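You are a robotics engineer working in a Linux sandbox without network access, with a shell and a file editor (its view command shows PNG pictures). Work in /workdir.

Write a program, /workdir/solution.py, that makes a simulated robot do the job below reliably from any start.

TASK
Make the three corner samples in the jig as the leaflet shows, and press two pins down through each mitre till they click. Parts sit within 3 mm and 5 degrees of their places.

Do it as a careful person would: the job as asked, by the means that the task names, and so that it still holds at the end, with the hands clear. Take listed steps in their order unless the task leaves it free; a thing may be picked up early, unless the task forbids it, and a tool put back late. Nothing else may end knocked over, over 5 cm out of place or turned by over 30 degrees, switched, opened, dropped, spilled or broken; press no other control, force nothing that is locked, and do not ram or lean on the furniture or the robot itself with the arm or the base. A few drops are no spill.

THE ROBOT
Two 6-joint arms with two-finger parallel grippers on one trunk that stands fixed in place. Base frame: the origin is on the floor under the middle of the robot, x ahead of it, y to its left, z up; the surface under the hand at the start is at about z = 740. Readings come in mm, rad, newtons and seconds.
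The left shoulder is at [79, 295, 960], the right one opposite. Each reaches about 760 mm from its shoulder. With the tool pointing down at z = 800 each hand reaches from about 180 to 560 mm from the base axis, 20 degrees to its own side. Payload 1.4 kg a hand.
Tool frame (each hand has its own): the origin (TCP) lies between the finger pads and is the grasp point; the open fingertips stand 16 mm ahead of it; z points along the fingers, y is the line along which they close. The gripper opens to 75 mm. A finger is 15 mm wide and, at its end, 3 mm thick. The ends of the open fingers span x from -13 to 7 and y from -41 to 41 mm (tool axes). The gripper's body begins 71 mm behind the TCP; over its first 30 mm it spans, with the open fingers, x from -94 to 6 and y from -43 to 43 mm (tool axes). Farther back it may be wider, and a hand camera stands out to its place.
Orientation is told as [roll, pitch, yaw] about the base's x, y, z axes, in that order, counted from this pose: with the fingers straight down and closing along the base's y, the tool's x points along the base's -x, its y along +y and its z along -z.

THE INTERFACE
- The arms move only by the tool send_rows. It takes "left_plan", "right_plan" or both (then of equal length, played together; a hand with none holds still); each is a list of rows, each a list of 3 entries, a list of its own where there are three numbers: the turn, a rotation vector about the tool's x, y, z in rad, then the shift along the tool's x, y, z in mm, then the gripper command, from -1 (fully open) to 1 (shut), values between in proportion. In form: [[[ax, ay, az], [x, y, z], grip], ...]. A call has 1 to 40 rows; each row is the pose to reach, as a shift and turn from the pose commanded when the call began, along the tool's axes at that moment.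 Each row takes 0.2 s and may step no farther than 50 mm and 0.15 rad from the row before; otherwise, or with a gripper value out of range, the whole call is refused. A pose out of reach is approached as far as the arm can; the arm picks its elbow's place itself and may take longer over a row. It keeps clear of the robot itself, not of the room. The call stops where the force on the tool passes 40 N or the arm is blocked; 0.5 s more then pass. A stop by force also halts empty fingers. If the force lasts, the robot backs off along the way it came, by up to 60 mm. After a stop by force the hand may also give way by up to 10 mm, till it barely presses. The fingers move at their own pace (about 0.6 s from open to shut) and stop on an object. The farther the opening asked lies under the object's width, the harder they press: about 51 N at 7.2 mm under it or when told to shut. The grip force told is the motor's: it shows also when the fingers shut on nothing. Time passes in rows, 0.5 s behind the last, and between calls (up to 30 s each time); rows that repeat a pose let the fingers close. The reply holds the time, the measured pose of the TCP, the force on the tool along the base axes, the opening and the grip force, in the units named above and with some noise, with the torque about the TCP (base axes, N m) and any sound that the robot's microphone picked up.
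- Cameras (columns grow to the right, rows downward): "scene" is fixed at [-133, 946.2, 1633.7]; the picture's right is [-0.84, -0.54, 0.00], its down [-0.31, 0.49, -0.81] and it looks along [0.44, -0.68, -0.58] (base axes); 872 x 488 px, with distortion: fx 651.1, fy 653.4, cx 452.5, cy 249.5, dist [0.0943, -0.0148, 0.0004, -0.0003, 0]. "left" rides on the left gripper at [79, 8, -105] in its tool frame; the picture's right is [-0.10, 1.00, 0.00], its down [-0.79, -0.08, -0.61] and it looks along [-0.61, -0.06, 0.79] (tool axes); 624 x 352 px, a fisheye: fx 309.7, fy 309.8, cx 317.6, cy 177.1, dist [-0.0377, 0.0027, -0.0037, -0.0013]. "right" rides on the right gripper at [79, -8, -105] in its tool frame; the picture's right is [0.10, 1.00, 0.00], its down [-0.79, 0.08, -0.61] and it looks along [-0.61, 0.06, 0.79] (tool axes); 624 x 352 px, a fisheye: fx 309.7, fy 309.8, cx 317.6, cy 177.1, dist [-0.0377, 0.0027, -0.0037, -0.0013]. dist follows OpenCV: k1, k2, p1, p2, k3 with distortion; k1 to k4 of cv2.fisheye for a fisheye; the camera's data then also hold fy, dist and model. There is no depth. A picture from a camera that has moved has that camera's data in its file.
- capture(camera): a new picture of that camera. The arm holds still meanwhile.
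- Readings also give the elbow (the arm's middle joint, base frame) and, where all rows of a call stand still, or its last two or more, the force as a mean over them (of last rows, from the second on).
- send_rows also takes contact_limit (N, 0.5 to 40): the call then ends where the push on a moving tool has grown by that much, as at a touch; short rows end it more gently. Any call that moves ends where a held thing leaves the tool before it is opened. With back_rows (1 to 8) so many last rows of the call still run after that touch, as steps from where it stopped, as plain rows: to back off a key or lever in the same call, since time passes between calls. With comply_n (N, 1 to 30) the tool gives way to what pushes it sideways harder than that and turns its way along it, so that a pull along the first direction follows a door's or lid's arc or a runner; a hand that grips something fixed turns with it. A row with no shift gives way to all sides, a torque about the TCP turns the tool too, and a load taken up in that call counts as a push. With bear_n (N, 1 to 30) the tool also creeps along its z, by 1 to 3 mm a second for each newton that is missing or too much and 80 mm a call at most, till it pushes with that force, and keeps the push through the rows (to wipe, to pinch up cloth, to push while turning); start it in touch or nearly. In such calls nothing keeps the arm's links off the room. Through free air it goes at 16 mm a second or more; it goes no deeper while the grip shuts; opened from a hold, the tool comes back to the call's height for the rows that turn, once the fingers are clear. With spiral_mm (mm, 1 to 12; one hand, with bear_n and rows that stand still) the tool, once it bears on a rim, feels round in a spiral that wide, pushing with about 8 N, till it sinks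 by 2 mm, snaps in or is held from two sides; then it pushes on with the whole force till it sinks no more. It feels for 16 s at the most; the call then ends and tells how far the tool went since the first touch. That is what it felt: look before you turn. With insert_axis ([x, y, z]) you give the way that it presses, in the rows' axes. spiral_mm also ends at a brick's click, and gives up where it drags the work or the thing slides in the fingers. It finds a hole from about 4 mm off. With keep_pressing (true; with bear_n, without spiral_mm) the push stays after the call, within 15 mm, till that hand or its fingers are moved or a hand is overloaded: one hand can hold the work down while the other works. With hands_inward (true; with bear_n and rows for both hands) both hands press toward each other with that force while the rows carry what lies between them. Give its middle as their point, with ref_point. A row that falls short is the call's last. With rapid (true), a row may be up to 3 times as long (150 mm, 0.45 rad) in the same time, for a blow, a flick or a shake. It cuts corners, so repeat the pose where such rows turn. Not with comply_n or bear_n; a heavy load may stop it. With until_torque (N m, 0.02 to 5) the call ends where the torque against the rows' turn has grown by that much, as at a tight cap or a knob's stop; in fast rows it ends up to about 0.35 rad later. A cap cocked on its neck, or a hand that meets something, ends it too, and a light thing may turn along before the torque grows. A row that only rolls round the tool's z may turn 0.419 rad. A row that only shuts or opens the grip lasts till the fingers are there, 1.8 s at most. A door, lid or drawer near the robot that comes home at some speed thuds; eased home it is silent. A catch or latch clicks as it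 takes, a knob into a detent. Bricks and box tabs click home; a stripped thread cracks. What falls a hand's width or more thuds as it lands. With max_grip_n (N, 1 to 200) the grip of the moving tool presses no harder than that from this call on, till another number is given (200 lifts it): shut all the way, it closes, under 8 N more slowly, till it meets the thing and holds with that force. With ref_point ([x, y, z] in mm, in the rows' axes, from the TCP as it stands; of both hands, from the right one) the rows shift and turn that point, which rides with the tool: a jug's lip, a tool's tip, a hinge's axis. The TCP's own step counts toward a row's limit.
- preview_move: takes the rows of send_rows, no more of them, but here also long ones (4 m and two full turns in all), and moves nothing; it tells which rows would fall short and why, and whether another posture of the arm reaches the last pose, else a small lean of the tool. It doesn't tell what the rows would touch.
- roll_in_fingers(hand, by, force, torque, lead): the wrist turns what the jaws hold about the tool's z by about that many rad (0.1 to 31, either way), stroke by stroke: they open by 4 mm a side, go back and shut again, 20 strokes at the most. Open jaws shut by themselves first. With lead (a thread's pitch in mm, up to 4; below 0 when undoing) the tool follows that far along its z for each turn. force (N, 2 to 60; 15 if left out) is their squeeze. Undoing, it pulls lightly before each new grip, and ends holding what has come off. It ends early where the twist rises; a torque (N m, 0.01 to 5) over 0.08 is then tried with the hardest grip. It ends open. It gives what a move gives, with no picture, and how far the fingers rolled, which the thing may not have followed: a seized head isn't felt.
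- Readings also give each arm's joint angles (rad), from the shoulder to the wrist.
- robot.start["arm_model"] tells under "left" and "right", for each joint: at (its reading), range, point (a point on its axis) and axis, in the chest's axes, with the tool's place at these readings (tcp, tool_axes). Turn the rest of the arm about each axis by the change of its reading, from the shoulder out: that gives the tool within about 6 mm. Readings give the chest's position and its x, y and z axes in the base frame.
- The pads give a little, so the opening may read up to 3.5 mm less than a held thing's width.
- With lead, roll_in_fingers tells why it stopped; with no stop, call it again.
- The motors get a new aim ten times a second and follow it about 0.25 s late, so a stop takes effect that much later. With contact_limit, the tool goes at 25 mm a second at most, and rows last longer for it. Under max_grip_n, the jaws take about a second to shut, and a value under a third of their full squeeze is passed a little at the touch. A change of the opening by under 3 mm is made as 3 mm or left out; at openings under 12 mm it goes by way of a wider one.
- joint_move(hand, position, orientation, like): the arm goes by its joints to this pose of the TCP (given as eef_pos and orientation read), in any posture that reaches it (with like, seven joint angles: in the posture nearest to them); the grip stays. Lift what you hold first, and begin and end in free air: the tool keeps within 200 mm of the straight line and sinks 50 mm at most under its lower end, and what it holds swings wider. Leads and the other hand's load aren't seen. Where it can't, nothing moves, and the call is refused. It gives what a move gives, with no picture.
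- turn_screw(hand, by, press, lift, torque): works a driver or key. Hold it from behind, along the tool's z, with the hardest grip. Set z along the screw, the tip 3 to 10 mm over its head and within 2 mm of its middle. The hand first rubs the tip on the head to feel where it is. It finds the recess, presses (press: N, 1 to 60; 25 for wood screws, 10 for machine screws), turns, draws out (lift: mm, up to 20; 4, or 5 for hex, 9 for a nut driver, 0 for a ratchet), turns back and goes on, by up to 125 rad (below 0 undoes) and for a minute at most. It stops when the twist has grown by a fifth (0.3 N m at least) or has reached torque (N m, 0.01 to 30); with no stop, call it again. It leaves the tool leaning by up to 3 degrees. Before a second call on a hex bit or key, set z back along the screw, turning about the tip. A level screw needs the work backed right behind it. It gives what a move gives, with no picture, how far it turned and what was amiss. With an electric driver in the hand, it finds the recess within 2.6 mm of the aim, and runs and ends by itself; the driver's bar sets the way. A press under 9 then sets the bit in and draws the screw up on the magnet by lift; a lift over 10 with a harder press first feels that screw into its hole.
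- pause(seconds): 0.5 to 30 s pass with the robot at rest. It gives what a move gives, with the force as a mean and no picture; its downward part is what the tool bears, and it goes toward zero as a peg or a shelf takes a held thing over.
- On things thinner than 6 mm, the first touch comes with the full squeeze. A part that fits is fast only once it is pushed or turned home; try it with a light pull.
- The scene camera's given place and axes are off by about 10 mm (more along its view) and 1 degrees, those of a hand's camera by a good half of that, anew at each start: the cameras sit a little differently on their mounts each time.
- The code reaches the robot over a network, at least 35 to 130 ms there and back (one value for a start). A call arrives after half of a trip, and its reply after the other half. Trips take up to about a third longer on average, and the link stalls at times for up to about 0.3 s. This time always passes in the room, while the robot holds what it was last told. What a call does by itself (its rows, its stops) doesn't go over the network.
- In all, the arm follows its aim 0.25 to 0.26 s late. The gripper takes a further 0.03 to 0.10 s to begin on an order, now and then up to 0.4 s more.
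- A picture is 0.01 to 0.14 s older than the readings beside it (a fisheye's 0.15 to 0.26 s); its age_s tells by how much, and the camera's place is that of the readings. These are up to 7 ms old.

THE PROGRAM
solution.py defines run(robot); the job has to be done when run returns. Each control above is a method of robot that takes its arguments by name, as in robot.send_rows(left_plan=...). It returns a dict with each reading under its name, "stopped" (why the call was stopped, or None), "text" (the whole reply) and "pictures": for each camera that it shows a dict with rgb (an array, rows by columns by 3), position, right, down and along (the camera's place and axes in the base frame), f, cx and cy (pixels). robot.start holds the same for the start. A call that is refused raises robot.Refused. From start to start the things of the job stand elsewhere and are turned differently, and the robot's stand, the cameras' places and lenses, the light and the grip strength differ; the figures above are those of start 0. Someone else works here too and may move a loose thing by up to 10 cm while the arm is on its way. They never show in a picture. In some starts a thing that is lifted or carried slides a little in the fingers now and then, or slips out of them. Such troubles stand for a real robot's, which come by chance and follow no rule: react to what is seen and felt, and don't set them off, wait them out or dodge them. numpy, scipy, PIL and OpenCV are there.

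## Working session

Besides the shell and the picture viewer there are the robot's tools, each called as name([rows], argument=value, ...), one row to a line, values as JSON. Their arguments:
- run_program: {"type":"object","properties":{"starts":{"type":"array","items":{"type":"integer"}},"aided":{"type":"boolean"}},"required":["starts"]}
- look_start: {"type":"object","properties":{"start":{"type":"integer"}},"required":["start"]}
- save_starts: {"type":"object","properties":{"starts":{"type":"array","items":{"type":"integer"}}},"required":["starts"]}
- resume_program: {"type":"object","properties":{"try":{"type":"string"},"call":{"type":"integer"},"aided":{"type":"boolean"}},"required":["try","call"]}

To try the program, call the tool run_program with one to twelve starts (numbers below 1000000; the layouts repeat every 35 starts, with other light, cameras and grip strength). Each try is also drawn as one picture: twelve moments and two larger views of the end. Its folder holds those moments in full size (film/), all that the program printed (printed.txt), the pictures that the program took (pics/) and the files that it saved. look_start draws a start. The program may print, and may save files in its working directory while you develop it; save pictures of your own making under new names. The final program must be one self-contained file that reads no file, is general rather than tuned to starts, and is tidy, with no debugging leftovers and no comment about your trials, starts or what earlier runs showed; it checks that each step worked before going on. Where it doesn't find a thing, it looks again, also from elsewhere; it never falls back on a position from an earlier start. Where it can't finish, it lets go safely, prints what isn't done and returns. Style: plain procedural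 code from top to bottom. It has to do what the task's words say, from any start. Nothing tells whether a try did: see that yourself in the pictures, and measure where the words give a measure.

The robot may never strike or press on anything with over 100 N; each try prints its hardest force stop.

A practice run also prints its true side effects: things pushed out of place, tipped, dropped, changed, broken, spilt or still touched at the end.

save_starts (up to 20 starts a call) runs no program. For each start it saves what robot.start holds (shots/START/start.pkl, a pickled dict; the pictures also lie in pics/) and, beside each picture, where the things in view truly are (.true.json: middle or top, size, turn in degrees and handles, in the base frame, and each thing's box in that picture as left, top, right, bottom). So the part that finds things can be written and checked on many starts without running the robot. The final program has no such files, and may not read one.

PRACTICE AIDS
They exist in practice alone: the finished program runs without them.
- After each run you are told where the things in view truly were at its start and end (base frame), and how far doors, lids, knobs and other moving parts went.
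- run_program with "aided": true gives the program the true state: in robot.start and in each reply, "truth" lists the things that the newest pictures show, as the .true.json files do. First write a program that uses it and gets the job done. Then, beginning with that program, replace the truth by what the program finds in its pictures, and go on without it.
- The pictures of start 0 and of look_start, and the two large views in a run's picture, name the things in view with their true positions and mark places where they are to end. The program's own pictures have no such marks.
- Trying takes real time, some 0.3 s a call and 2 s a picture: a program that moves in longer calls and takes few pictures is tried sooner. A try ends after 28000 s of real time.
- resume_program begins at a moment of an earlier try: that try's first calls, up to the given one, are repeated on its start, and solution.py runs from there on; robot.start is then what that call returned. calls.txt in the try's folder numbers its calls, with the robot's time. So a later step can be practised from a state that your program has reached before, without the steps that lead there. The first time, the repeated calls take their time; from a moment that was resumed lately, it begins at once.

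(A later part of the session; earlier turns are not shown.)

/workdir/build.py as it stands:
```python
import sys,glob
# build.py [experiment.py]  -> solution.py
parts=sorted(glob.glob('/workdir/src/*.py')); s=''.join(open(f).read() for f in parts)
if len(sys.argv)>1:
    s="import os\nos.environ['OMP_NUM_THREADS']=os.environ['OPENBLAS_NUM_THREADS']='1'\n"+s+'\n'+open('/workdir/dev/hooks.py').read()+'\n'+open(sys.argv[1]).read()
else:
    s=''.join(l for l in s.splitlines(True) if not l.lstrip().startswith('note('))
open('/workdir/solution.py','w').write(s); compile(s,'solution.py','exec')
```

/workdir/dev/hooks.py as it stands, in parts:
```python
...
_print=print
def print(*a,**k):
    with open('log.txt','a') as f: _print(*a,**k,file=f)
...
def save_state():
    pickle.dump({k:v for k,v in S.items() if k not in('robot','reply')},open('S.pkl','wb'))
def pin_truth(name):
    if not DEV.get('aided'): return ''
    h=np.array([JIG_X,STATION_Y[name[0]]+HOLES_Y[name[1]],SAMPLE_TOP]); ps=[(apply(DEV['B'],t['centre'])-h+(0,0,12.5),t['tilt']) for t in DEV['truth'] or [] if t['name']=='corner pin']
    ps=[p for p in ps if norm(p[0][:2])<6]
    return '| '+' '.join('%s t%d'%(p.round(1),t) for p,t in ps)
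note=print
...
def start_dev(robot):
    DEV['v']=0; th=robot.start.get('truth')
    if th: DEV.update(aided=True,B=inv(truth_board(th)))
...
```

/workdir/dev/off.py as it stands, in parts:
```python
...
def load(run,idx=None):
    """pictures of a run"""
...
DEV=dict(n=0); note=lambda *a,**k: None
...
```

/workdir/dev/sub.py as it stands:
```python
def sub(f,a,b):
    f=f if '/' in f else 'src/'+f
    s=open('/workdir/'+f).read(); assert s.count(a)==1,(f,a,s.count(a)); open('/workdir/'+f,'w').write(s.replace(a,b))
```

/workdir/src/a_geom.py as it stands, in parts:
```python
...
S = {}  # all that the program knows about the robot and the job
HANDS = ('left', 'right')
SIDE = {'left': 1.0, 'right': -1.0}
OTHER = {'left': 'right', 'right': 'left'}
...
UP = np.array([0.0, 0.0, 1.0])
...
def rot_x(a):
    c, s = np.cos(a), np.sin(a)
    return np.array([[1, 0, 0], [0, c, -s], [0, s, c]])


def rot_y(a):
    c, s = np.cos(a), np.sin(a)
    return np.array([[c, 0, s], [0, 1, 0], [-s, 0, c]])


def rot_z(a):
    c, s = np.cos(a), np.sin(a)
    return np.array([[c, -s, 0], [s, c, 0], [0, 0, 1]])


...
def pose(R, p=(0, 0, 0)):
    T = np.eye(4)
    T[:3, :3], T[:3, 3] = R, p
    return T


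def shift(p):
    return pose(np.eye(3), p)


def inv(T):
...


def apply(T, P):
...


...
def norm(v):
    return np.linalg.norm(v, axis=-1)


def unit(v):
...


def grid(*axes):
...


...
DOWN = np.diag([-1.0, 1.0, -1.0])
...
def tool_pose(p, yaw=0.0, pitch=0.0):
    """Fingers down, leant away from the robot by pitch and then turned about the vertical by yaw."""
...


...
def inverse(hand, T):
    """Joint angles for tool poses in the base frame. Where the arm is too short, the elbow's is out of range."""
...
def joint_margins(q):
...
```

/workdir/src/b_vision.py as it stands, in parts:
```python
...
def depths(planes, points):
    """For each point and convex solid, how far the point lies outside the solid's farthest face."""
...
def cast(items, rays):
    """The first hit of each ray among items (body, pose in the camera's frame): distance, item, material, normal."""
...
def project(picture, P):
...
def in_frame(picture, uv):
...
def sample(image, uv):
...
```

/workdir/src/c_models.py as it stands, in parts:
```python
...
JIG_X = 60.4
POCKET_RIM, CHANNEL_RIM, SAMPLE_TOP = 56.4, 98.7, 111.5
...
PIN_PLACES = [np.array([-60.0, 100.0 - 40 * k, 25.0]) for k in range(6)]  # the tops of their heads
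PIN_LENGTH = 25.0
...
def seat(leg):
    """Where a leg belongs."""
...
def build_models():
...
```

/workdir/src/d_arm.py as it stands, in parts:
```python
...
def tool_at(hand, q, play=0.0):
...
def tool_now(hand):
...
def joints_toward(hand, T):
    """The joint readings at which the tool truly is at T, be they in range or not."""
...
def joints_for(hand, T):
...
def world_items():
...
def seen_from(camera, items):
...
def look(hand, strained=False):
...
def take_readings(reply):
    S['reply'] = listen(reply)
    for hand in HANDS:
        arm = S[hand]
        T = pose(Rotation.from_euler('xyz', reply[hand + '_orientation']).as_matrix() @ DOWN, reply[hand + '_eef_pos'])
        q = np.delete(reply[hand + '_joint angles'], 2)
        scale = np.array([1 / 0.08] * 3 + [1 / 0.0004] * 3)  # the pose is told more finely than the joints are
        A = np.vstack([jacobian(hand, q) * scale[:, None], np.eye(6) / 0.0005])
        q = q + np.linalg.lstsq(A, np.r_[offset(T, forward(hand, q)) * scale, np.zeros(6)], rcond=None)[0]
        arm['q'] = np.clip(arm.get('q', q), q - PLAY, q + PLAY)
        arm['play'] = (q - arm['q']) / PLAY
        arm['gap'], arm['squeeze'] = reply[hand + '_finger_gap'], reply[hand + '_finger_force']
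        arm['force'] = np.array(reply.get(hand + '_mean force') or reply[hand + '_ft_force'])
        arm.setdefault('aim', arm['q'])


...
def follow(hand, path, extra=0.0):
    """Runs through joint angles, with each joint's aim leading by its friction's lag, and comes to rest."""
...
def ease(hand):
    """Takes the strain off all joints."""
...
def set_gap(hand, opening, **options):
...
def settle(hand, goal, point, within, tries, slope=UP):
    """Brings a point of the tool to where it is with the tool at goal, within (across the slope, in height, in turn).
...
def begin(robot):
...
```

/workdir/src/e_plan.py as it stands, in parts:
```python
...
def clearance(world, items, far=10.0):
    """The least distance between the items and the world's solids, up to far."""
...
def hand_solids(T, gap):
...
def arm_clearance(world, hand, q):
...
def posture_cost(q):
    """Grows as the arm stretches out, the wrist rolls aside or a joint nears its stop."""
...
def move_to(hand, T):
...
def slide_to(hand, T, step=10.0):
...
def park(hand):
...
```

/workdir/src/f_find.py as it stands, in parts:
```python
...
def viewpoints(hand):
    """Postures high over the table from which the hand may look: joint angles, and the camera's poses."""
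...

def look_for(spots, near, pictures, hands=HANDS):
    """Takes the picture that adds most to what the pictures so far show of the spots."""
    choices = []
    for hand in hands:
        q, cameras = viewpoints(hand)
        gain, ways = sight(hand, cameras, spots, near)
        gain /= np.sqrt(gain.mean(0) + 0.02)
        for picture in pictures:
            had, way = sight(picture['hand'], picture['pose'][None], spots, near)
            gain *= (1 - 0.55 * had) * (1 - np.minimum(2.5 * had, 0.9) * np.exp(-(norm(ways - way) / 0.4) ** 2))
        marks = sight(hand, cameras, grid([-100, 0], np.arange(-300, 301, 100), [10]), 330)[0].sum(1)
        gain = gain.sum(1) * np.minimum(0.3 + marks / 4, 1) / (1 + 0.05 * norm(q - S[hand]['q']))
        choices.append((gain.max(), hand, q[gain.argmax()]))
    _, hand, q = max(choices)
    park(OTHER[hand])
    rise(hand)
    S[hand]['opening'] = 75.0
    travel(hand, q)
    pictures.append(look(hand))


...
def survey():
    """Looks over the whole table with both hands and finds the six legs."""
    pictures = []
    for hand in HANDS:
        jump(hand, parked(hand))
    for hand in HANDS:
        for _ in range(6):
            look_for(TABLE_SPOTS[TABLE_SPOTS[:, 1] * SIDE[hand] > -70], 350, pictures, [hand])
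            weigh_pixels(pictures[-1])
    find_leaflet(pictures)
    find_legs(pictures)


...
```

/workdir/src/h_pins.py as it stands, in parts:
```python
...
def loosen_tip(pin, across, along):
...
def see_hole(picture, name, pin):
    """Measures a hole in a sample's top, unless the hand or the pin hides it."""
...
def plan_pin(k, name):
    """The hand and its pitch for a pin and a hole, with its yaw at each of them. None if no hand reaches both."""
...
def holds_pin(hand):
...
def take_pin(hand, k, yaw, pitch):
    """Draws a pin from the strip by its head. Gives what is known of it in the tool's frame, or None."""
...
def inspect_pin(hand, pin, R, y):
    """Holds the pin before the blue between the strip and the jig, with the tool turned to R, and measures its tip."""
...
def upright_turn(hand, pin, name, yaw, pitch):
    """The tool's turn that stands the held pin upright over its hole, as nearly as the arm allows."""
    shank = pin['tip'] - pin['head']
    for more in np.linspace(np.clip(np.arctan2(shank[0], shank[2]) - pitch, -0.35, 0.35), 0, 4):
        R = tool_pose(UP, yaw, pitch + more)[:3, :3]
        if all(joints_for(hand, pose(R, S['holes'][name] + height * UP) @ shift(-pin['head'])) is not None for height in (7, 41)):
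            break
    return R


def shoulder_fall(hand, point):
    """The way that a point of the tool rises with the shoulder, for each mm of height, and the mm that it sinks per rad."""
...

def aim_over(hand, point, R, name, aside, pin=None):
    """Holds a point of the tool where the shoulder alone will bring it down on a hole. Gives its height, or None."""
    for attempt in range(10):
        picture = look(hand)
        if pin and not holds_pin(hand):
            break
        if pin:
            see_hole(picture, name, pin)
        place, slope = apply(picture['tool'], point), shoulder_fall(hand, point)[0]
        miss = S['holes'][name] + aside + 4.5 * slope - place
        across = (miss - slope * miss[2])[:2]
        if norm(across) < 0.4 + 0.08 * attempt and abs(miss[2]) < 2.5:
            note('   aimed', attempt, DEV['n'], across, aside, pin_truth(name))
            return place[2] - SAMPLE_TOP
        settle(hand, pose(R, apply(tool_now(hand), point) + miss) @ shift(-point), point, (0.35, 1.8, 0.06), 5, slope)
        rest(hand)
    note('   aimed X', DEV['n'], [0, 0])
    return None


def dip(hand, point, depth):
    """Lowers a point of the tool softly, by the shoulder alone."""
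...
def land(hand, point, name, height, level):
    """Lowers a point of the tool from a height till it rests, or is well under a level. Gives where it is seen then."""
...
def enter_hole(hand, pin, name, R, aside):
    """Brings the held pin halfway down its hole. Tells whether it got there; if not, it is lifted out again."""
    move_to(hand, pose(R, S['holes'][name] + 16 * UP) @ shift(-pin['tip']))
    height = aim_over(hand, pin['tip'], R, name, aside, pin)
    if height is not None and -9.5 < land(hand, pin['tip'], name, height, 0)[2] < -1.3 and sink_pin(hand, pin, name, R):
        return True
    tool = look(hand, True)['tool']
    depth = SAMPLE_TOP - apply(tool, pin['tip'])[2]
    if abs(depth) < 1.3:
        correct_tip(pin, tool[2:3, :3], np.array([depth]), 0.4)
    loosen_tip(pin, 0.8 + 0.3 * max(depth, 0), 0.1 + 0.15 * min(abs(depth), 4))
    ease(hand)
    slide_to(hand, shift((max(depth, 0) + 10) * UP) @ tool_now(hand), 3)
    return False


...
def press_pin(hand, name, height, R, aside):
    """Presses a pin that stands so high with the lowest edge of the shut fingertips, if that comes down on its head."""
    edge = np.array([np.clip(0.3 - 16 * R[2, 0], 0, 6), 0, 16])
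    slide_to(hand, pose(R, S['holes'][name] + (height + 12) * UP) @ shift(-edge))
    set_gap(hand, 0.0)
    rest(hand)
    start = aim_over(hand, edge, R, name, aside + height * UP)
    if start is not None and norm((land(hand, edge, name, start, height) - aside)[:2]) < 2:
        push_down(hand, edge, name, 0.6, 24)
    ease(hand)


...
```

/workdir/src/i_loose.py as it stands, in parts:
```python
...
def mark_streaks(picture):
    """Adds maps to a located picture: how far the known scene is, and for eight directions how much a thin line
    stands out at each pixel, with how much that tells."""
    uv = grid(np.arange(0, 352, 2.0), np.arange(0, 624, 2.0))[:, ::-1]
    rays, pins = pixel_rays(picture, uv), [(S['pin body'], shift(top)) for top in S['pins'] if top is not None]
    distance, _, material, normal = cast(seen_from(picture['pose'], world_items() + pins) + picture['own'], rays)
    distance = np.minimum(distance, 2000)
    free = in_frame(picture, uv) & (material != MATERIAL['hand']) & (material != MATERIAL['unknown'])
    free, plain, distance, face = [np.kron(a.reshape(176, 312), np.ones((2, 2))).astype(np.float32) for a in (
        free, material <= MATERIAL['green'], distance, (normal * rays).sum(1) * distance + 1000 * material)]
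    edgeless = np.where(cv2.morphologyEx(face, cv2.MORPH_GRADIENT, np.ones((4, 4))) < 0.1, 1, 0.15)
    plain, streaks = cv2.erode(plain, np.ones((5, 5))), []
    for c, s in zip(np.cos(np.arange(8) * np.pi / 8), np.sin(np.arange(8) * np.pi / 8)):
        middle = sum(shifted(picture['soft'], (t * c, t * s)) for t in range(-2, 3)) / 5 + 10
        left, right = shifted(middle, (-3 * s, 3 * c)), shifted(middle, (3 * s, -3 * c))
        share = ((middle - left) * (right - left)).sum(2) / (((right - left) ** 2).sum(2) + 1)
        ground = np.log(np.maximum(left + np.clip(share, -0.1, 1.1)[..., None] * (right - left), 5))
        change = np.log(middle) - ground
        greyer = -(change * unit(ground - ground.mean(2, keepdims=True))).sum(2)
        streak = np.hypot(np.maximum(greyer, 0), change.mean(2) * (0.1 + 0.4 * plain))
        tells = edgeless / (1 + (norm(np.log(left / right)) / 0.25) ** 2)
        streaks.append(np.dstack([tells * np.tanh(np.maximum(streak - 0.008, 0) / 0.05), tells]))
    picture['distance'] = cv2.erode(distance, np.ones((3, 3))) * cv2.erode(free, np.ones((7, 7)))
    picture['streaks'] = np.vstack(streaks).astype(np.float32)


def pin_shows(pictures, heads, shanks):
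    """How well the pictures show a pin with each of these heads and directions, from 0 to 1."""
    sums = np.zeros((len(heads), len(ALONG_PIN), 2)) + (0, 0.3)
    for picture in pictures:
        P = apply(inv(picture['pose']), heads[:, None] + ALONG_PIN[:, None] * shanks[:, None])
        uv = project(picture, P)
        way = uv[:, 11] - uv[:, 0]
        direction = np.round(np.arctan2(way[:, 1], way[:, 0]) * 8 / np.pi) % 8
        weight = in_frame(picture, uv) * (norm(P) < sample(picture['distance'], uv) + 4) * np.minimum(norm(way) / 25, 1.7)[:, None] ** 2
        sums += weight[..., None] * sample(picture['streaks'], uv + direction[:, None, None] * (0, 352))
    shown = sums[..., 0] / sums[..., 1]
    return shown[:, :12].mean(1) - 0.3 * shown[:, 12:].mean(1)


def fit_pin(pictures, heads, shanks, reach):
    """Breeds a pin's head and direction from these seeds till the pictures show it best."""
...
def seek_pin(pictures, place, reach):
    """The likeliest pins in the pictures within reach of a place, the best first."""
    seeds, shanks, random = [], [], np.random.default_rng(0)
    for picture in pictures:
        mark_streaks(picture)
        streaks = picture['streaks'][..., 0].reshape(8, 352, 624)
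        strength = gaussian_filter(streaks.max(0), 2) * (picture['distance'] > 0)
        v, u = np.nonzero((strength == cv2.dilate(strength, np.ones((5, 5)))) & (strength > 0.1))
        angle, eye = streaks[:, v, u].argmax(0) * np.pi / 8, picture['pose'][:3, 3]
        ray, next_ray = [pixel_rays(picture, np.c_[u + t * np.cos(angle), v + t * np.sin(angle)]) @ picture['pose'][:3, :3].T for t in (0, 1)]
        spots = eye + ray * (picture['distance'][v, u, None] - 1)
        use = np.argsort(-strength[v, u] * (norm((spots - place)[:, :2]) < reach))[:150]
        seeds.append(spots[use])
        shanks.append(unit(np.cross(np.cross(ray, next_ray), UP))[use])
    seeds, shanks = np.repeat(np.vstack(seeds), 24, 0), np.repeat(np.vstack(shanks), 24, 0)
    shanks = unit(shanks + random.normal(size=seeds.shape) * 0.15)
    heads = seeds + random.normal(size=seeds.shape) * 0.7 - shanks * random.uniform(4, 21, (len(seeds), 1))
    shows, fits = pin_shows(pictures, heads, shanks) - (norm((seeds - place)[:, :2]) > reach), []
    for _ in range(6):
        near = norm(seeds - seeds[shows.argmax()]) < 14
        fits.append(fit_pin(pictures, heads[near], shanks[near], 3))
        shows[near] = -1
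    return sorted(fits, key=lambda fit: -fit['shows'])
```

```bash
cd /workdir; cat > tmp/ed.py <<'EOF'
import sys; sys.path.insert(0,'dev')
from sub import sub
g='src/i_loose.py'
sub(g,"picture['streaks'] = np.vstack(streaks).astype(np.float32)","picture['streaks'] = (255 * np.vstack(streaks)).round().astype(np.uint8)")
sub(g,"+ (0, 0.3)","+ (0, 75)")
sub(g,"""    seeds, shanks, random = [], [], np.random.default_rng(0)
    for picture in pictures:
        mark_streaks(picture)
        streaks = picture['streaks'][..., 0].reshape(8, 352, 624)
""","""    seeds, shanks, random = [], [], np.random.default_rng(0)
    for picture in pictures:
        if 'streaks' not in picture:
            mark_streaks(picture)
        streaks = picture['streaks'][..., 0].reshape(8, 352, 624) / 255
""")
open(g,'a').write('''

def head_shows(picture, found):
    """How much wider than its shank a found pin looks, each half mm from 6 mm before its head to 6 mm beyond its tip."""
    view = inv(picture['pose'])
    P = apply(view, found['head'] + np.arange(-6, PIN_LENGTH + 6.1, 0.5)[:, None] * found['shank'])
    across = np.cross(unit(P), view[:3, :3] @ found['shank'])
    uv = project(picture, P[:, None] + np.array([-3.8, -1.5, 1.5, 3.8])[:, None] * unit(across)[:, None])
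    logs = np.log(sample(picture['soft'], uv) + 10)
    wide = np.tanh(np.c_[norm(logs[:, 0] - logs[:, 1]), norm(logs[:, 3] - logs[:, 2])] / 0.3)
    bulge = np.sqrt(np.maximum(wide - 0.5 * np.roll(wide, 7, 0) - 0.5 * np.roll(wide, -7, 0), 0).prod(1))
    shown = (in_frame(picture, uv) & (norm(P)[:, None] < sample(picture['distance'], uv) + 6)).all(1)
    return bulge * shown * norm(across) * (180 / norm(P)) ** 3


def refit_pin(pictures, found, ends):
    """Fits a found pin anew with the latest pictures, and sets its head at that one of these ends where it looks widest."""
    for picture in pictures:
        if 'streaks' not in picture:
            mark_streaks(picture)
    found = fit_pin(pictures, found['head'][None], found['shank'][None], 2)
    along = np.arange(-6, PIN_LENGTH + 6.1, 0.5)
    bulge = gaussian_filter(sum(head_shows(picture, found) for picture in pictures), 1)
    bulge *= sum(np.exp(-0.5 * ((along - end) / 2.5) ** 2) for end in ends)
    way = np.sign(PIN_LENGTH / 2 - along[bulge.argmax()])
    note('   refit', DEV['n'], '%.2f' % found['shows'], found['head'], found['shank'], along[bulge.argmax()], '%.2f %.2f' % (bulge[:37].max(), bulge[37:].max()), loose_truth(found))
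    return dict(found, head=found['head'] + (along[bulge.argmax()] - 0.5 * way) * found['shank'], shank=way * found['shank'])


def near_viewpoints(hand, place):
    """Postures from which the hand has a near and free view of a place: joint angles, and the camera's poses."""
    mount, world, views = S[hand]['mount'], obstacles(), []
    for yaw, pitch, distance in grid(np.arange(-2, 2.1, 0.4), np.arange(-0.5, 0.6, 0.25), [175, 215, 260]):
        T = tool_pose(place, yaw, pitch) @ shift(-mount[:3, 3] - distance * unit(16 * UP - mount[:3, 3]))
        q, ray = joints_for(hand, T), apply(inv(T @ mount), place)
        if q is not None and posture_cost(q) < 1.5 and clearance(world, hand_solids(T, 75), 15) == 15:
            if cast(seen_from(T @ mount, world_items()), unit(ray)[None])[0][0] > distance - 3 and arm_clearance(world, hand, q) > 0:
                views.append((q, T @ mount))
    return [np.array(part) for part in zip(*views)] or viewpoints(hand)


def find_pin(hand, place):
    """Looks for a fallen pin, first round the place where it was lost. Gives it with the pictures of it, or None."""
    pictures, spots = [], grid(np.arange(-200, 201, 20.0), np.arange(-440, 441, 20.0), [8.0])
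    spots[(np.abs(spots[:, :2] - (JIG_X, 0)) < (15, 180)).all(1), 2] = SAMPLE_TOP
    for reach in (45, 70, 100, 100, 150, 220, 400, 400):
        for _ in range(2 if pictures else 3):
            look_for(spots[norm((spots - place)[:, :2]) < reach], 220, pictures)
        found = seek_pin(pictures, place, reach + 25)[0]
        note('  seek', reach, DEV['n'], '%.2f' % found['shows'], found['head'], found['shank'], loose_truth(found))
        if found['shows'] > 0.3:
            middle = found['head'] + PIN_LENGTH / 2 * found['shank']
            views = {hand: near_viewpoints(hand, middle)}
            for _ in range(2):
                look_for(middle[None], 170, pictures, views)
            found = refit_pin(pictures, found, (0.5, PIN_LENGTH - 0.5))
            if found['shows'] > 0.55:
                return dict(found, pictures=pictures[-4:])
    return None


# ---------------------------------------------------------------- taking up a pin that has fallen

CORRIDOR_X = -16.0  # midway between the strip and the jig
STRIP_X, STRIP_HALF, STRIP_TOP = -59.7, 12.1, 11.6


def grip_spot(found, along):
    """The point of a found pin's axis so far from its head, at the height that it has on what it lies on."""
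    spot = found['head'] + along * found['shank']
    room = cast(seen_from(shift(spot + 4 * UP), world_items()), -UP[None])[0][0] - 4
    return spot + (2 - 0.055 * along - room) * UP * (room < 4.5 and abs(found['shank'][2]) < 0.25)


def plan_pin_grip(hand, found):
    """How to grip a fallen pin by its head or else, to move it into the open, by its shank. None if neither can be done."""
    world, choices = obstacles(), []
    for half, skew, pitch, roll in grid([0, np.pi], [0, -0.15, 0.15, -0.3, 0.3, -0.6, 0.6, -0.9, 0.9], np.arange(-0.4, 0.9, 0.1), [0, -0.17, 0.17, -0.33, 0.33]):
        R = rot_z(np.arctan2(*found['shank'][1::-1]) + half + skew) @ rot_x(roll) @ rot_y(-pitch) @ DOWN
        x, y, z = found['shank'] @ R
        q = inverse(hand, S[hand]['stand'] @ pose(R, found['head']) @ shift(-14 * UP))
        cost = 2 * pitch ** 2 + 8 * roll ** 2 + posture_cost(q)
        if joint_margins(q).min() > 0 and abs(y) < 0.32 and -1.7 < np.arctan2(x, z) < 2.25:
            choices.append((cost + 15 * y ** 2 + max(-z, 0), 0.5, pitch, R))
        if joint_margins(q).min() > -0.1:
            choices += [(cost + 7 + 4 * y ** 2 + along / 10, along, pitch, R) for along in (9, 13, 17)]
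    spots = {along: grip_spot(found, along) for along in (0.5, 9, 13, 17)}
    for _, along, pitch, R in sorted(choices, key=lambda choice: choice[0]):
        pad = np.array([0.3 + np.clip(13 * pitch, -3.7, 4.2), 0, 12])
        T = pose(R, spots[along]) @ shift(-pad)
        pad[2] += np.clip(-clearance(world, hand_solids(shift(0.2 * UP) @ T, 4)[:2], 0.5) / -R[2, 2], 0, 2.9 if along < 1 else 3.4)
        for aside in (0, -2.5, 2.5):
            T = pose(R, spots[along]) @ shift(-pad - (0, aside, 0))
            tools = [shift((0.9 + 4 * abs(R[2, 1])) * UP) @ T, shift(25 * UP) @ T]
            tools += [shift((CORRIDOR_X - T[0, 3], 0, 5 - spots[along][2])) @ T] * (along > 1)
            if all(clearance(world, hand_solids(tool, 12), 1) > 0.2 and joints_for(hand, tool) is not None for tool in tools):
                return {'turn': R, 'pad': pad + (0, aside, 0), 'along': along, 'open place': tools[-1]}
    return None


def grip_fallen_pin(hand, found, grip):
    """Shuts the fingers on a fallen pin with their tips on the ground, and lifts it. Gives its direction in the tool's frame."""
    R, pad, S[hand]['opening'] = grip['turn'], grip['pad'], 12.0
    move_to(hand, pose(R, grip_spot(found, grip['along']) + 25 * UP) @ shift(-pad))
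    found.update(refit_pin(found['pictures'] + [look(hand)], found, (0.5,)))
    spot = grip_spot(found, grip['along'])
    slide_to(hand, pose(R, spot + 7 * UP) @ shift(-pad))
    height = aim_over(hand, pad, R, lambda picture: spot)
    dip(hand, pad, (height or 5) + (5 if pad[2] > 12.5 else 0))
    tool = look(hand, True)['tool']
    note('   down', DEV['n'], apply(tool, pad) - spot, pad, S[hand]['force'], loose_truth(found))
    set_gap(hand, 0.0)
    head, shank = apply(inv(tool), spot) * (1, 0, 1), found['shank'] @ tool[:3, :3]
    note('   shut', S[hand]['gap'], head, shank)
    ease(hand)
    slide_to(hand, shift(20 * UP) @ tool_now(hand), 5)
    return {'head': head, 'tip': head + PIN_LENGTH * shank, 'doubt': np.zeros((3, 3))}


def swing_path(hand, pin, y, first, last, end):
    """Tool poses that set the held pin's tip at the strip's foot and swing its head up over it, to a lean of end."""
    lean = np.arctan2(*(pin['tip'] - pin['head'])[::2]) - first
    side, tools = np.sign(lean - end), []
    for part, length in [(0, 30), (0, 27), (0, 24), (0, 21)] + [(part, 20) for part in np.linspace(0.05, 1, 20)]:
        now = lean + part * (end - lean)
        foot = np.array([STRIP_X + side * (STRIP_HALF + 0.5), y, max(1, 6 - 21 * np.cos(now))])
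        head = foot + (length * np.sin(now) if side * now > 0 else 13.4 * np.tan(now), 0, min(length + 2 * part, 25) * np.cos(now))
        tools.append(tool_pose(head, 0, first + part * (last - first)) @ shift(-pin['head']))
    return tools, side


def stand_pin(hand, pin, y, pitch):
    """Turns a pin between the pads, against the side of the strip, till it hangs straight down from a tool of that pitch."""
    world, lie = obstacles(), np.arctan2(*(pin['tip'] - pin['head'])[::2])
    pitches = grid(np.arange(-0.3, 0.75, 0.1), np.arange(0, 0.95, 0.1))
    costs = np.abs(lie - pitches[:, 0]) + np.abs(pitch - 0.1 * np.sign(lie - pitch) - pitches[:, 1])
    for first, last in pitches[np.argsort(costs)] if abs(lie - pitch) > 0.15 else ():
        tools, side = swing_path(hand, pin, y, first, last, pitch - last)
        if all(joints_for(hand, T) is not None and clearance(world, hand_solids(T, 3), 2) > 1.5 for T in tools[::3] + tools[-1:]):
            move_to(hand, shift(20 * UP) @ tools[0])
            look(hand)
            slide_to(hand, tools[0])
            settle(hand, tools[0], pin['head'], (1.5, 1, 0.03), 4)
            note('   swing', DEV['n'], 'lie %.2f first %.2f last %.2f' % (lie, first, last), loose_truth())
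            follow(hand, [joints_toward(hand, T) for T in tools[1:]])
            tool = look(hand, True)['tool']
            head = apply(tool, pin['head'])
            x = head[0] - STRIP_X - side * (STRIP_HALF + 0.6)
            lean = np.arctan2(x, head[2] - STRIP_TOP * (side * x < 0))
            across = (pin['tip'] - pin['head'])[1]
            way = np.array([-np.sin(lean), 0, -np.cos(lean)]) @ tool[:3, :3]
            pin['tip'] = pin['head'] + (0, across, 0) + np.sqrt(PIN_LENGTH ** 2 - across ** 2) * unit(way * (1, 0, 1))
            note('   swung', DEV['n'], head, 'lean %.2f' % lean, S[hand]['gap'], S[hand]['force'], loose_truth(None, tool, pin))
            ease(hand)
            slide_to(hand, shift((4 * side, 0, 20)) @ tool_now(hand), 5)
            break
    loosen_tip(pin, 2, 0.7)


def recover_pin(hand, y, pitch):
    """Finds the pin that the hand has lost and takes it up by its head. Gives what is known of it in the tool's frame, or None."""
    missed = None
    for _ in range(8):
        found = find_pin(hand, tool_at(hand, S[hand]['shut at'])[:3, 3] if missed is None else missed)
        if found and missed is not None and norm(found['head'] - missed) < 8:
            found.update(head=found['head'] + PIN_LENGTH * found['shank'], shank=-found['shank'])
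        grip = found and plan_pin_grip(hand, found)
        note('  fallen', found and (found['head'], found['shank']), grip and (grip['along'], grip['pad'], grip['turn'][:, 2], grip['turn'][:, 1]))
        if grip is None:
            return None
        park(OTHER[hand])
        pin, missed = grip_fallen_pin(hand, found, grip), None
        if grip['along'] > 1:
            move_to(hand, shift(15 * UP) @ grip['open place'])
            slide_to(hand, grip['open place'], 5)
            set_gap(hand, 12.0)
            S[hand]['shut at'] = S[hand]['q']
            slide_to(hand, shift(20 * UP) @ tool_now(hand))
        elif not holds_pin(hand):
            missed = found['head']
        else:
            stand_pin(hand, pin, y, pitch)
            if holds_pin(hand):
                return pin
    return None
''')
f='src/f_find.py'
sub(f,'''def look_for(spots, near, pictures, hands=HANDS):
    """Takes the picture that adds most to what the pictures so far show of the spots."""
    choices = []
    for hand in hands:
        q, cameras = viewpoints(hand)
''','''def look_for(spots, near, pictures, views=None):
    """Takes the picture that adds most to what the pictures so far show of the spots, from high up or from given views."""
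    choices = []
    for hand, (q, cameras) in (views or {hand: viewpoints(hand) for hand in HANDS}).items():
''')
sub(f,"350, pictures, [hand])","350, pictures, {hand: viewpoints(hand)})")
d='src/d_arm.py'
sub(d,'''        arm['gap'], arm['squeeze'] = reply[hand + '_finger_gap'], reply[hand + '_finger_force']
''','''        if arm.get('gap', 75) > 1:
            arm['shut at'] = arm['q']
        arm['gap'] = reply[hand + '_finger_gap']
''')
h='src/h_pins.py'
sub(h,'''def aim_over(hand, point, R, name, aside, pin=None):
    """Holds a point of the tool where the shoulder alone will bring it down on a hole. Gives its height, or None."""
    for attempt in range(10):
        picture = look(hand)
        if pin and not holds_pin(hand):
            break
        if pin:
            see_hole(picture, name, pin)
        place, slope = apply(picture['tool'], point), shoulder_fall(hand, point)[0]
        miss = S['holes'][name] + aside + 4.5 * slope - place
        across = (miss - slope * miss[2])[:2]
        if norm(across) < 0.4 + 0.08 * attempt and abs(miss[2]) < 2.5:
            note('   aimed', attempt, DEV['n'], across, aside, pin_truth(name))
            return place[2] - SAMPLE_TOP
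''','''def aim_over(hand, point, R, target):
    """Holds a point of the tool where the shoulder alone will bring it down on a place, which target tells from each
    picture. Gives its height over that place, or None."""
    for attempt in range(10):
        picture = look(hand)
        goal, place, slope = target(picture), apply(picture['tool'], point), shoulder_fall(hand, point)[0]
        if goal is None:
            break
        miss = goal + 4.5 * slope - place
        across = (miss - slope * miss[2])[:2]
        if norm(across) < 0.4 + 0.08 * attempt and abs(miss[2]) < 2.5:
            note('   aimed', attempt, DEV['n'], across, pin_truth(DEV['hole']))
            return place[2] - goal[2]
''')
sub(h,'''    move_to(hand, pose(R, S['holes'][name] + 16 * UP) @ shift(-pin['tip']))
    height = aim_over(hand, pin['tip'], R, name, aside, pin)
''','''    def target(picture):
        see_hole(picture, name, pin)
        return S['holes'][name] + aside if holds_pin(hand) else None

    move_to(hand, pose(R, S['holes'][name] + 16 * UP) @ shift(-pin['tip']))
    height = aim_over(hand, pin['tip'], R, target)
''')
sub(h,'''    start = aim_over(hand, edge, R, name, aside + height * UP)
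    if start is not None and norm((land(hand, edge, name, start, height) - aside)[:2]) < 2:''','''    above = aim_over(hand, edge, R, lambda picture: S['holes'][name] + aside + height * UP)
    if above is not None and norm((land(hand, edge, name, height + above, height) - aside)[:2]) < 2:''')
sub(h,'''    shank = pin['tip'] - pin['head']
    for more in np.linspace(np.clip(np.arctan2(shank[0], shank[2]) - pitch, -0.35, 0.35), 0, 4):
        R = tool_pose(UP, yaw, pitch + more)[:3, :3]
''','''    x, y, z = unit(pin['tip'] - pin['head'])
    for part in (1, 0.7, 0.35, 0):
        roll = np.clip(y, -0.05, 0.05) - np.arcsin(y)
        R = rot_z(yaw) @ rot_x(part * roll) @ rot_y(-pitch - part * np.clip(np.arctan2(x, z) - pitch, -0.35, 0.35)) @ DOWN
''')
open('dev/hooks.py','a').write('''
DEV['hole']=('red',0)
def loose_truth(found=None,tool=None,pin=None):
    if not DEV.get('aided'): return ''
    at=found['head']+12.5*found['shank'] if found else apply(tool,(pin['head']+pin['tip'])/2) if pin else DEV['T'][:3,3]
    ts=[(apply(DEV['B'],t['centre']),t) for t in DEV['truth'] or [] if t['name']=='corner pin']
    if not ts: return '| unseen'
    c,t=min(ts,key=lambda x:norm(x[0]-at)); way=found['shank'] if found else tool[:3,:3]@unit(pin['tip']-pin['head']) if pin else UP
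    return '| true %s t%d d %s along %.1f est t%.0f'%(c.round(1),t['tilt'],(at-c).round(1),(at-c)@way,np.degrees(np.arccos(-way[2])))
''')
EOF
python tmp/ed.py; grep -n "squeeze" src/*.py dev/*.py | head; grep -n "look_for(" src/*.py | head -20; cat > exp/e22.py <<'EOF'
# lets pins go at various places, takes them up again and stands them
_obstacles=obstacles
def obstacles(without=None):
    legs=S['legs']; S['legs']=legs+[dict(l,pose=seat(l)) for l in legs]
    try: return _obstacles(without)
    finally: S['legs']=legs
def run(robot):
    start_dev(robot); begin(robot); survey()
    rng=np.random.default_rng(int(abs(robot.start['left_eef_pos'][0]*1e3+robot.start['right_eef_pos'][1]*10)))
    from_left = sorted(S['holes'], key=lambda name: -S['holes'][name][1]); res=[]
    try:
      for k in rng.permutation([0,5,2])[:3]:
        name=from_left[k]; plan=plan_pin(k,name); DEV['hole']=name
        if plan is None or S['reply']['clock']>520: continue
        hand,pitch,pick_yaw,yaw=plan; park(OTHER[hand])
        pin=take_pin(hand,k,pick_yaw,pitch)
        if not pin: continue
        f=rng.uniform(0,0.8); a=PIN_PLACES[k]+(0,0,50); b=S['holes'][name]+(0,0,20); at=a+f*(b-a); at[2]+=30*np.sin(f*np.pi)
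        move_to(hand,tool_pose(at,yaw,pitch)@shift(-pin['tip'])); set_gap(hand,14.0); set_gap(hand,0.0)
        note('DROP',k,at,hand,'pitch %.2f'%pitch,'t %.0f'%S['reply']['clock'])
        pin=recover_pin(hand,PIN_PLACES[k][1],pitch); res.append(int(bool(pin)))
        if pin:
            R=tool_pose(UP,pick_yaw,pitch)[:3,:3]; before=pin['tip'].copy()
            inspect_pin(hand,pin,R,PIN_PLACES[k][1])
            note('RESULT',S[hand]['gap'],'head',pin['head'],'tip',before,'->',pin['tip'],loose_truth(None,DEV['T'],pin),'t %.0f'%S['reply']['clock'])
            R=upright_turn(hand,pin,name,pick_yaw,pitch); move_to(hand,pose(R,(-20,PIN_PLACES[k][1],60))@shift(-pin['tip'])); look(hand)
            note('UPRIGHT',loose_truth(None,DEV['T'],pin))
            move_to(hand,tool_pose((-130,330*SIDE[hand]*0.7,20),0,0.2)); set_gap(hand,14.0)
    finally:
        save_state(); _print(res,'t %.0f'%S['reply']['clock'],'pics',DEV['n'])
EOF
python build.py exp/e22.py; python dev/lint.py; cat > t111.py <<'EOF'
exec(open('dev/off.py').read())
def loose_truth(*a): return ''
run='040_start'+sys.argv[1]; L=pickle.load(open(f'runs/{run}/S.pkl','rb')); S.update(L); build_models(); S['seeking']=False
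for l in S['legs']: l['body']=S['leg body'][l['kind'],l['colour']]; l['pose']=seat(l)
print(S['board'][:3,3]); rng=np.random.default_rng(0); hand='left'; S['pins'][1]=None
for i in range(int(sys.argv[2])):
    x=rng.uniform(-70,36); a=rng.uniform(-np.pi,np.pi); s=np.array([np.cos(a),np.sin(a),0]); c=np.array([x,rng.uniform(0,150),0]); 
    c[2]=1.3+(11.5 if x>15.5 or x<-47.6 and c[1]<112 else 0); h=c-12.5*s; w=obstacles()
    if depths(w['planes'],np.linspace(h,h+25*s,6)).min()<1: continue
    found=dict(head=h,shank=s); t=time.time(); g=plan_pin_grip(hand,found); out=''
    if g:
        R=g['turn']; out='along %.0f pad %s z %s y %s'%(g['along'],g['pad'],R[:,2],R[:,1])
        if g['along']<1:
            pin=dict(head=g['pad']*(1,0,1),tip=g['pad']*(1,0,1)+25*s@R); lie=np.arctan2(*(pin['tip']-pin['head'])[::2]); pitch=0.4
            pitches = grid(np.arange(-0.3, 0.75, 0.1), np.arange(0, 0.95, 0.1)); costs = np.abs(lie - pitches[:, 0]) + np.abs(pitch - 0.1 * np.sign(lie - pitch) - pitches[:, 1])
            for first,last in pitches[np.argsort(costs)]:
                tools, side = swing_path(hand, pin, 60, first, last, pitch - last)
                if all(joints_for(hand, T) is not None and clearance(w, hand_solids(T, 3), 2) > 1.5 for T in tools[::3] + tools[-1:]): out+=' lie %.2f first %.1f last %.1f theta0 %.0f'%(lie,first,last,90-np.degrees(abs(lie-first))); break
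            else: out+=' NO SWING lie %.2f'%lie
    print(h.round(),s,'%.1fs'%(time.time()-t),out or None,flush=True)
EOF
ls runs | grep 040; timeout 500 python t111.py 264 30
```

```text
src/f_find.py:40:def look_for(spots, near, pictures, views=None):
src/f_find.py:307:                look_for(apply(reading['best']['outline'], LEG_SPOTS[::20]), 200, pictures)
src/f_find.py:310:                look_for(TABLE_SPOTS, 350, pictures)
src/f_find.py:321:            look_for(TABLE_SPOTS[TABLE_SPOTS[:, 1] * SIDE[hand] > -70], 350, pictures, {hand: viewpoints(hand)})
src/f_find.py:333:        look_for(spots, 280, pictures)
src/g_legs.py:187:        look_for(apply(leg['pose'], LEG_SPOTS[::20] @ LIKE_UPRIGHT[leg['kind']][:3, :3]) * (1, 1, 0) + SAMPLE_TOP * UP, 170, pictures)
src/i_loose.py:140:            look_for(spots[norm((spots - place)[:, :2]) < reach], 220, pictures)
src/i_loose.py:147:                look_for(middle[None], 170, pictures, views)
040_start246
040_start247
040_start255
040_start257
040_start259
040_start264
040_start265
040_start266
040_start267
040_start270
040_start273
040_start276
[380. -86. 749.]
[-4. 19.  1.] [ 0.12 -0.99  0.  ] 0.2s along 0 pad [ 2.9  0.  14.9] z [ 0.19 -0.18 -0.97] y [0.98 0.12 0.17] lie -1.37 first -0.2 last 0.4 theta0 23
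[-63. 125.   1.] [-0.39  0.92  0.  ] 0.3s along 0 pad [ 1.6  0.  14.9] z [-0.14 -0.14 -0.98] y [ 0.96  0.24 -0.17] lie 1.65 first 0.7 last 0.3 theta0 36
[-7. 69.  1.] [0.13 0.99 0.  ] 0.1s along 0 pad [-2.3   0.   14.51] z [ 0.03  0.2  -0.98] y [ 0.99 -0.13  0.  ] lie 1.37 first 0.7 last 0.3 theta0 52
[ 34. -11.  13.] [-0.4   0.92  0.  ] 5.9s along 9 pad [ 4.5   0.   15.18] z [ 0.69 -0.18 -0.7 ] y [0.25 0.97 0.  ]
[ 33. 112.  13.] [-0.98 -0.21  0.  ] 2.4s along 9 pad [-3.4   0.   15.36] z [ 0.34  0.   -0.94] y [ 0.48 -0.86  0.17]
[-43.  72.  13.] [-0.65  0.76  0.  ] 0.3s along 0 pad [ 4.5   2.5  12.68] z [ 0.14 -0.4  -0.91] y [ 0.75  0.64 -0.17] lie 1.97 first 0.7 last 0.3 theta0 17
[-63.  86.  13.] [0.48 0.88 0.  ] 0.1s along 0 pad [ 0.3   0.   13.83] z [ 0.  0. -1.] y [ 0.88 -0.48  0.  ] lie 1.57 first 0.7 last 0.3 theta0 40
[-14. 158.   1.] [ 0.74 -0.67  0.  ] 0.4s along 0 pad [ 4.5   0.   14.74] z [ 0.42 -0.38 -0.83] y [0.67 0.74 0.  ] lie -0.97 first -0.2 last 0.4 theta0 46
[29. 86. 13.] [0.39 0.92 0.  ] 1.0s along 0 pad [-3.4 -2.5 14.9] z [ 0.46  0.17 -0.87] y [ 0.8  -0.5   0.32] lie 1.22 first 0.7 last 0.3 theta0 60
[-7. 28.  1.] [ 0.77 -0.64  0.  ] 0.4s along 0 pad [ 4.5 -2.5 14.9] z [ 0.46 -0.19 -0.86] y [0.63 0.76 0.17] lie -1.07 first -0.2 last 0.4 theta0 40
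[ -9. 132.   1.] [-0.77  0.64  0.  ] 0.5s along 0 pad [ 4.5 -2.5 14.9] z [ 0.46 -0.19 -0.86] y [0.63 0.76 0.17] lie 2.07 first 0.7 last 0.3 theta0 11
[-43.  43.   1.] [0.9  0.43 0.  ] 3.5s along 13 pad [-1.  -2.5 15. ] z [ 0.07  0.07 -1.  ] y [ 0.68 -0.73  0.  ]
[-14.  69.   1.] [ 0.52 -0.85  0.  ] 0.3s along 0 pad [ 4.5  0.  14.9] z [ 0.34 -0.25 -0.91] y [0.84 0.52 0.17] lie -1.17 first -0.2 last 0.4 theta0 34
[ 26. 106.  13.] [-0.14 -0.99  0.  ] 5.4s along 9 pad [-3.4   2.5  15.21] z [ 0.26  0.29 -0.92] y [ 0.74 -0.68  0.  ]
[-27.  78.   1.] [-0.59 -0.81  0.  ] 0.2s along 0 pad [-1.    0.   14.31] z [ 0.06  0.08 -1.  ] y [ 0.81 -0.59  0.  ] lie -1.67 first -0.2 last 0.4 theta0 6
[-23.  25.   1.] [-0.32 -0.95  0.  ] 0.1s along 0 pad [ 0.3   0.   13.83] z [ 0.  0. -1.] y [ 0.95 -0.32  0.  ] lie -1.57 first -0.2 last 0.4 theta0 11
[-12. 113.   1.] [ 0.3  -0.95  0.  ] 0.2s along 0 pad [ 2.9  0.  14.9] z [ 0.22 -0.14 -0.97] y [0.94 0.3  0.17] lie -1.37 first -0.2 last 0.4 theta0 23
[-37.  50.  13.] [-0.93  0.36  0.  ] 0.2s along 0 pad [ 4.2  0.  12. ] z [ 0.28 -0.11 -0.96] y [0.36 0.93 0.  ] lie 1.87 first 0.7 last 0.3 theta0 23
[-67. 130.   1.] [0.69 0.73 0.  ] 0.1s along 0 pad [ 0.3   0.   13.83] z [ 0.  0. -1.] y [ 0.73 -0.69  0.  ] lie 1.57 first 0.7 last 0.3 theta0 40
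[-11.  71.   1.] [-0.96  0.28  0.  ] 0.5s along 0 pad [ 4.5 -2.5 14.9] z [ 0.5   0.01 -0.86] y [0.28 0.95 0.17] lie 2.07 first 0.7 last 0.3 theta0 11
[-34. 141.   1.] [0.73 0.69 0.  ] 0.1s along 0 pad [ 0.3   0.   13.83] z [ 0.  0. -1.] y [ 0.69 -0.73  0.  ] lie 1.57 first 0.7 last 0.3 theta0 40
[-30. 116.   1.] [0.98 0.18 0.  ] 0.2s along 0 pad [ 4.5   0.   14.49] z [ 0.38  0.07 -0.92] y [-0.18  0.98  0.  ] lie -1.17 first -0.2 last 0.4 theta0 34
[-27.  94.   1.] [0.1 1.  0. ] 0.1s along 0 pad [ 0.3   0.   13.83] z [ 0.  0. -1.] y [ 1.  -0.1  0. ] lie 1.57 first 0.7 last 0.3 theta0 40
[ 38. 118.  13.] [-0.75 -0.66  0.  ] 4.9s along 13 pad [-3.4  2.5 15.4] z [ 0.24  0.34 -0.91] y [ 0.53 -0.83 -0.17]
```

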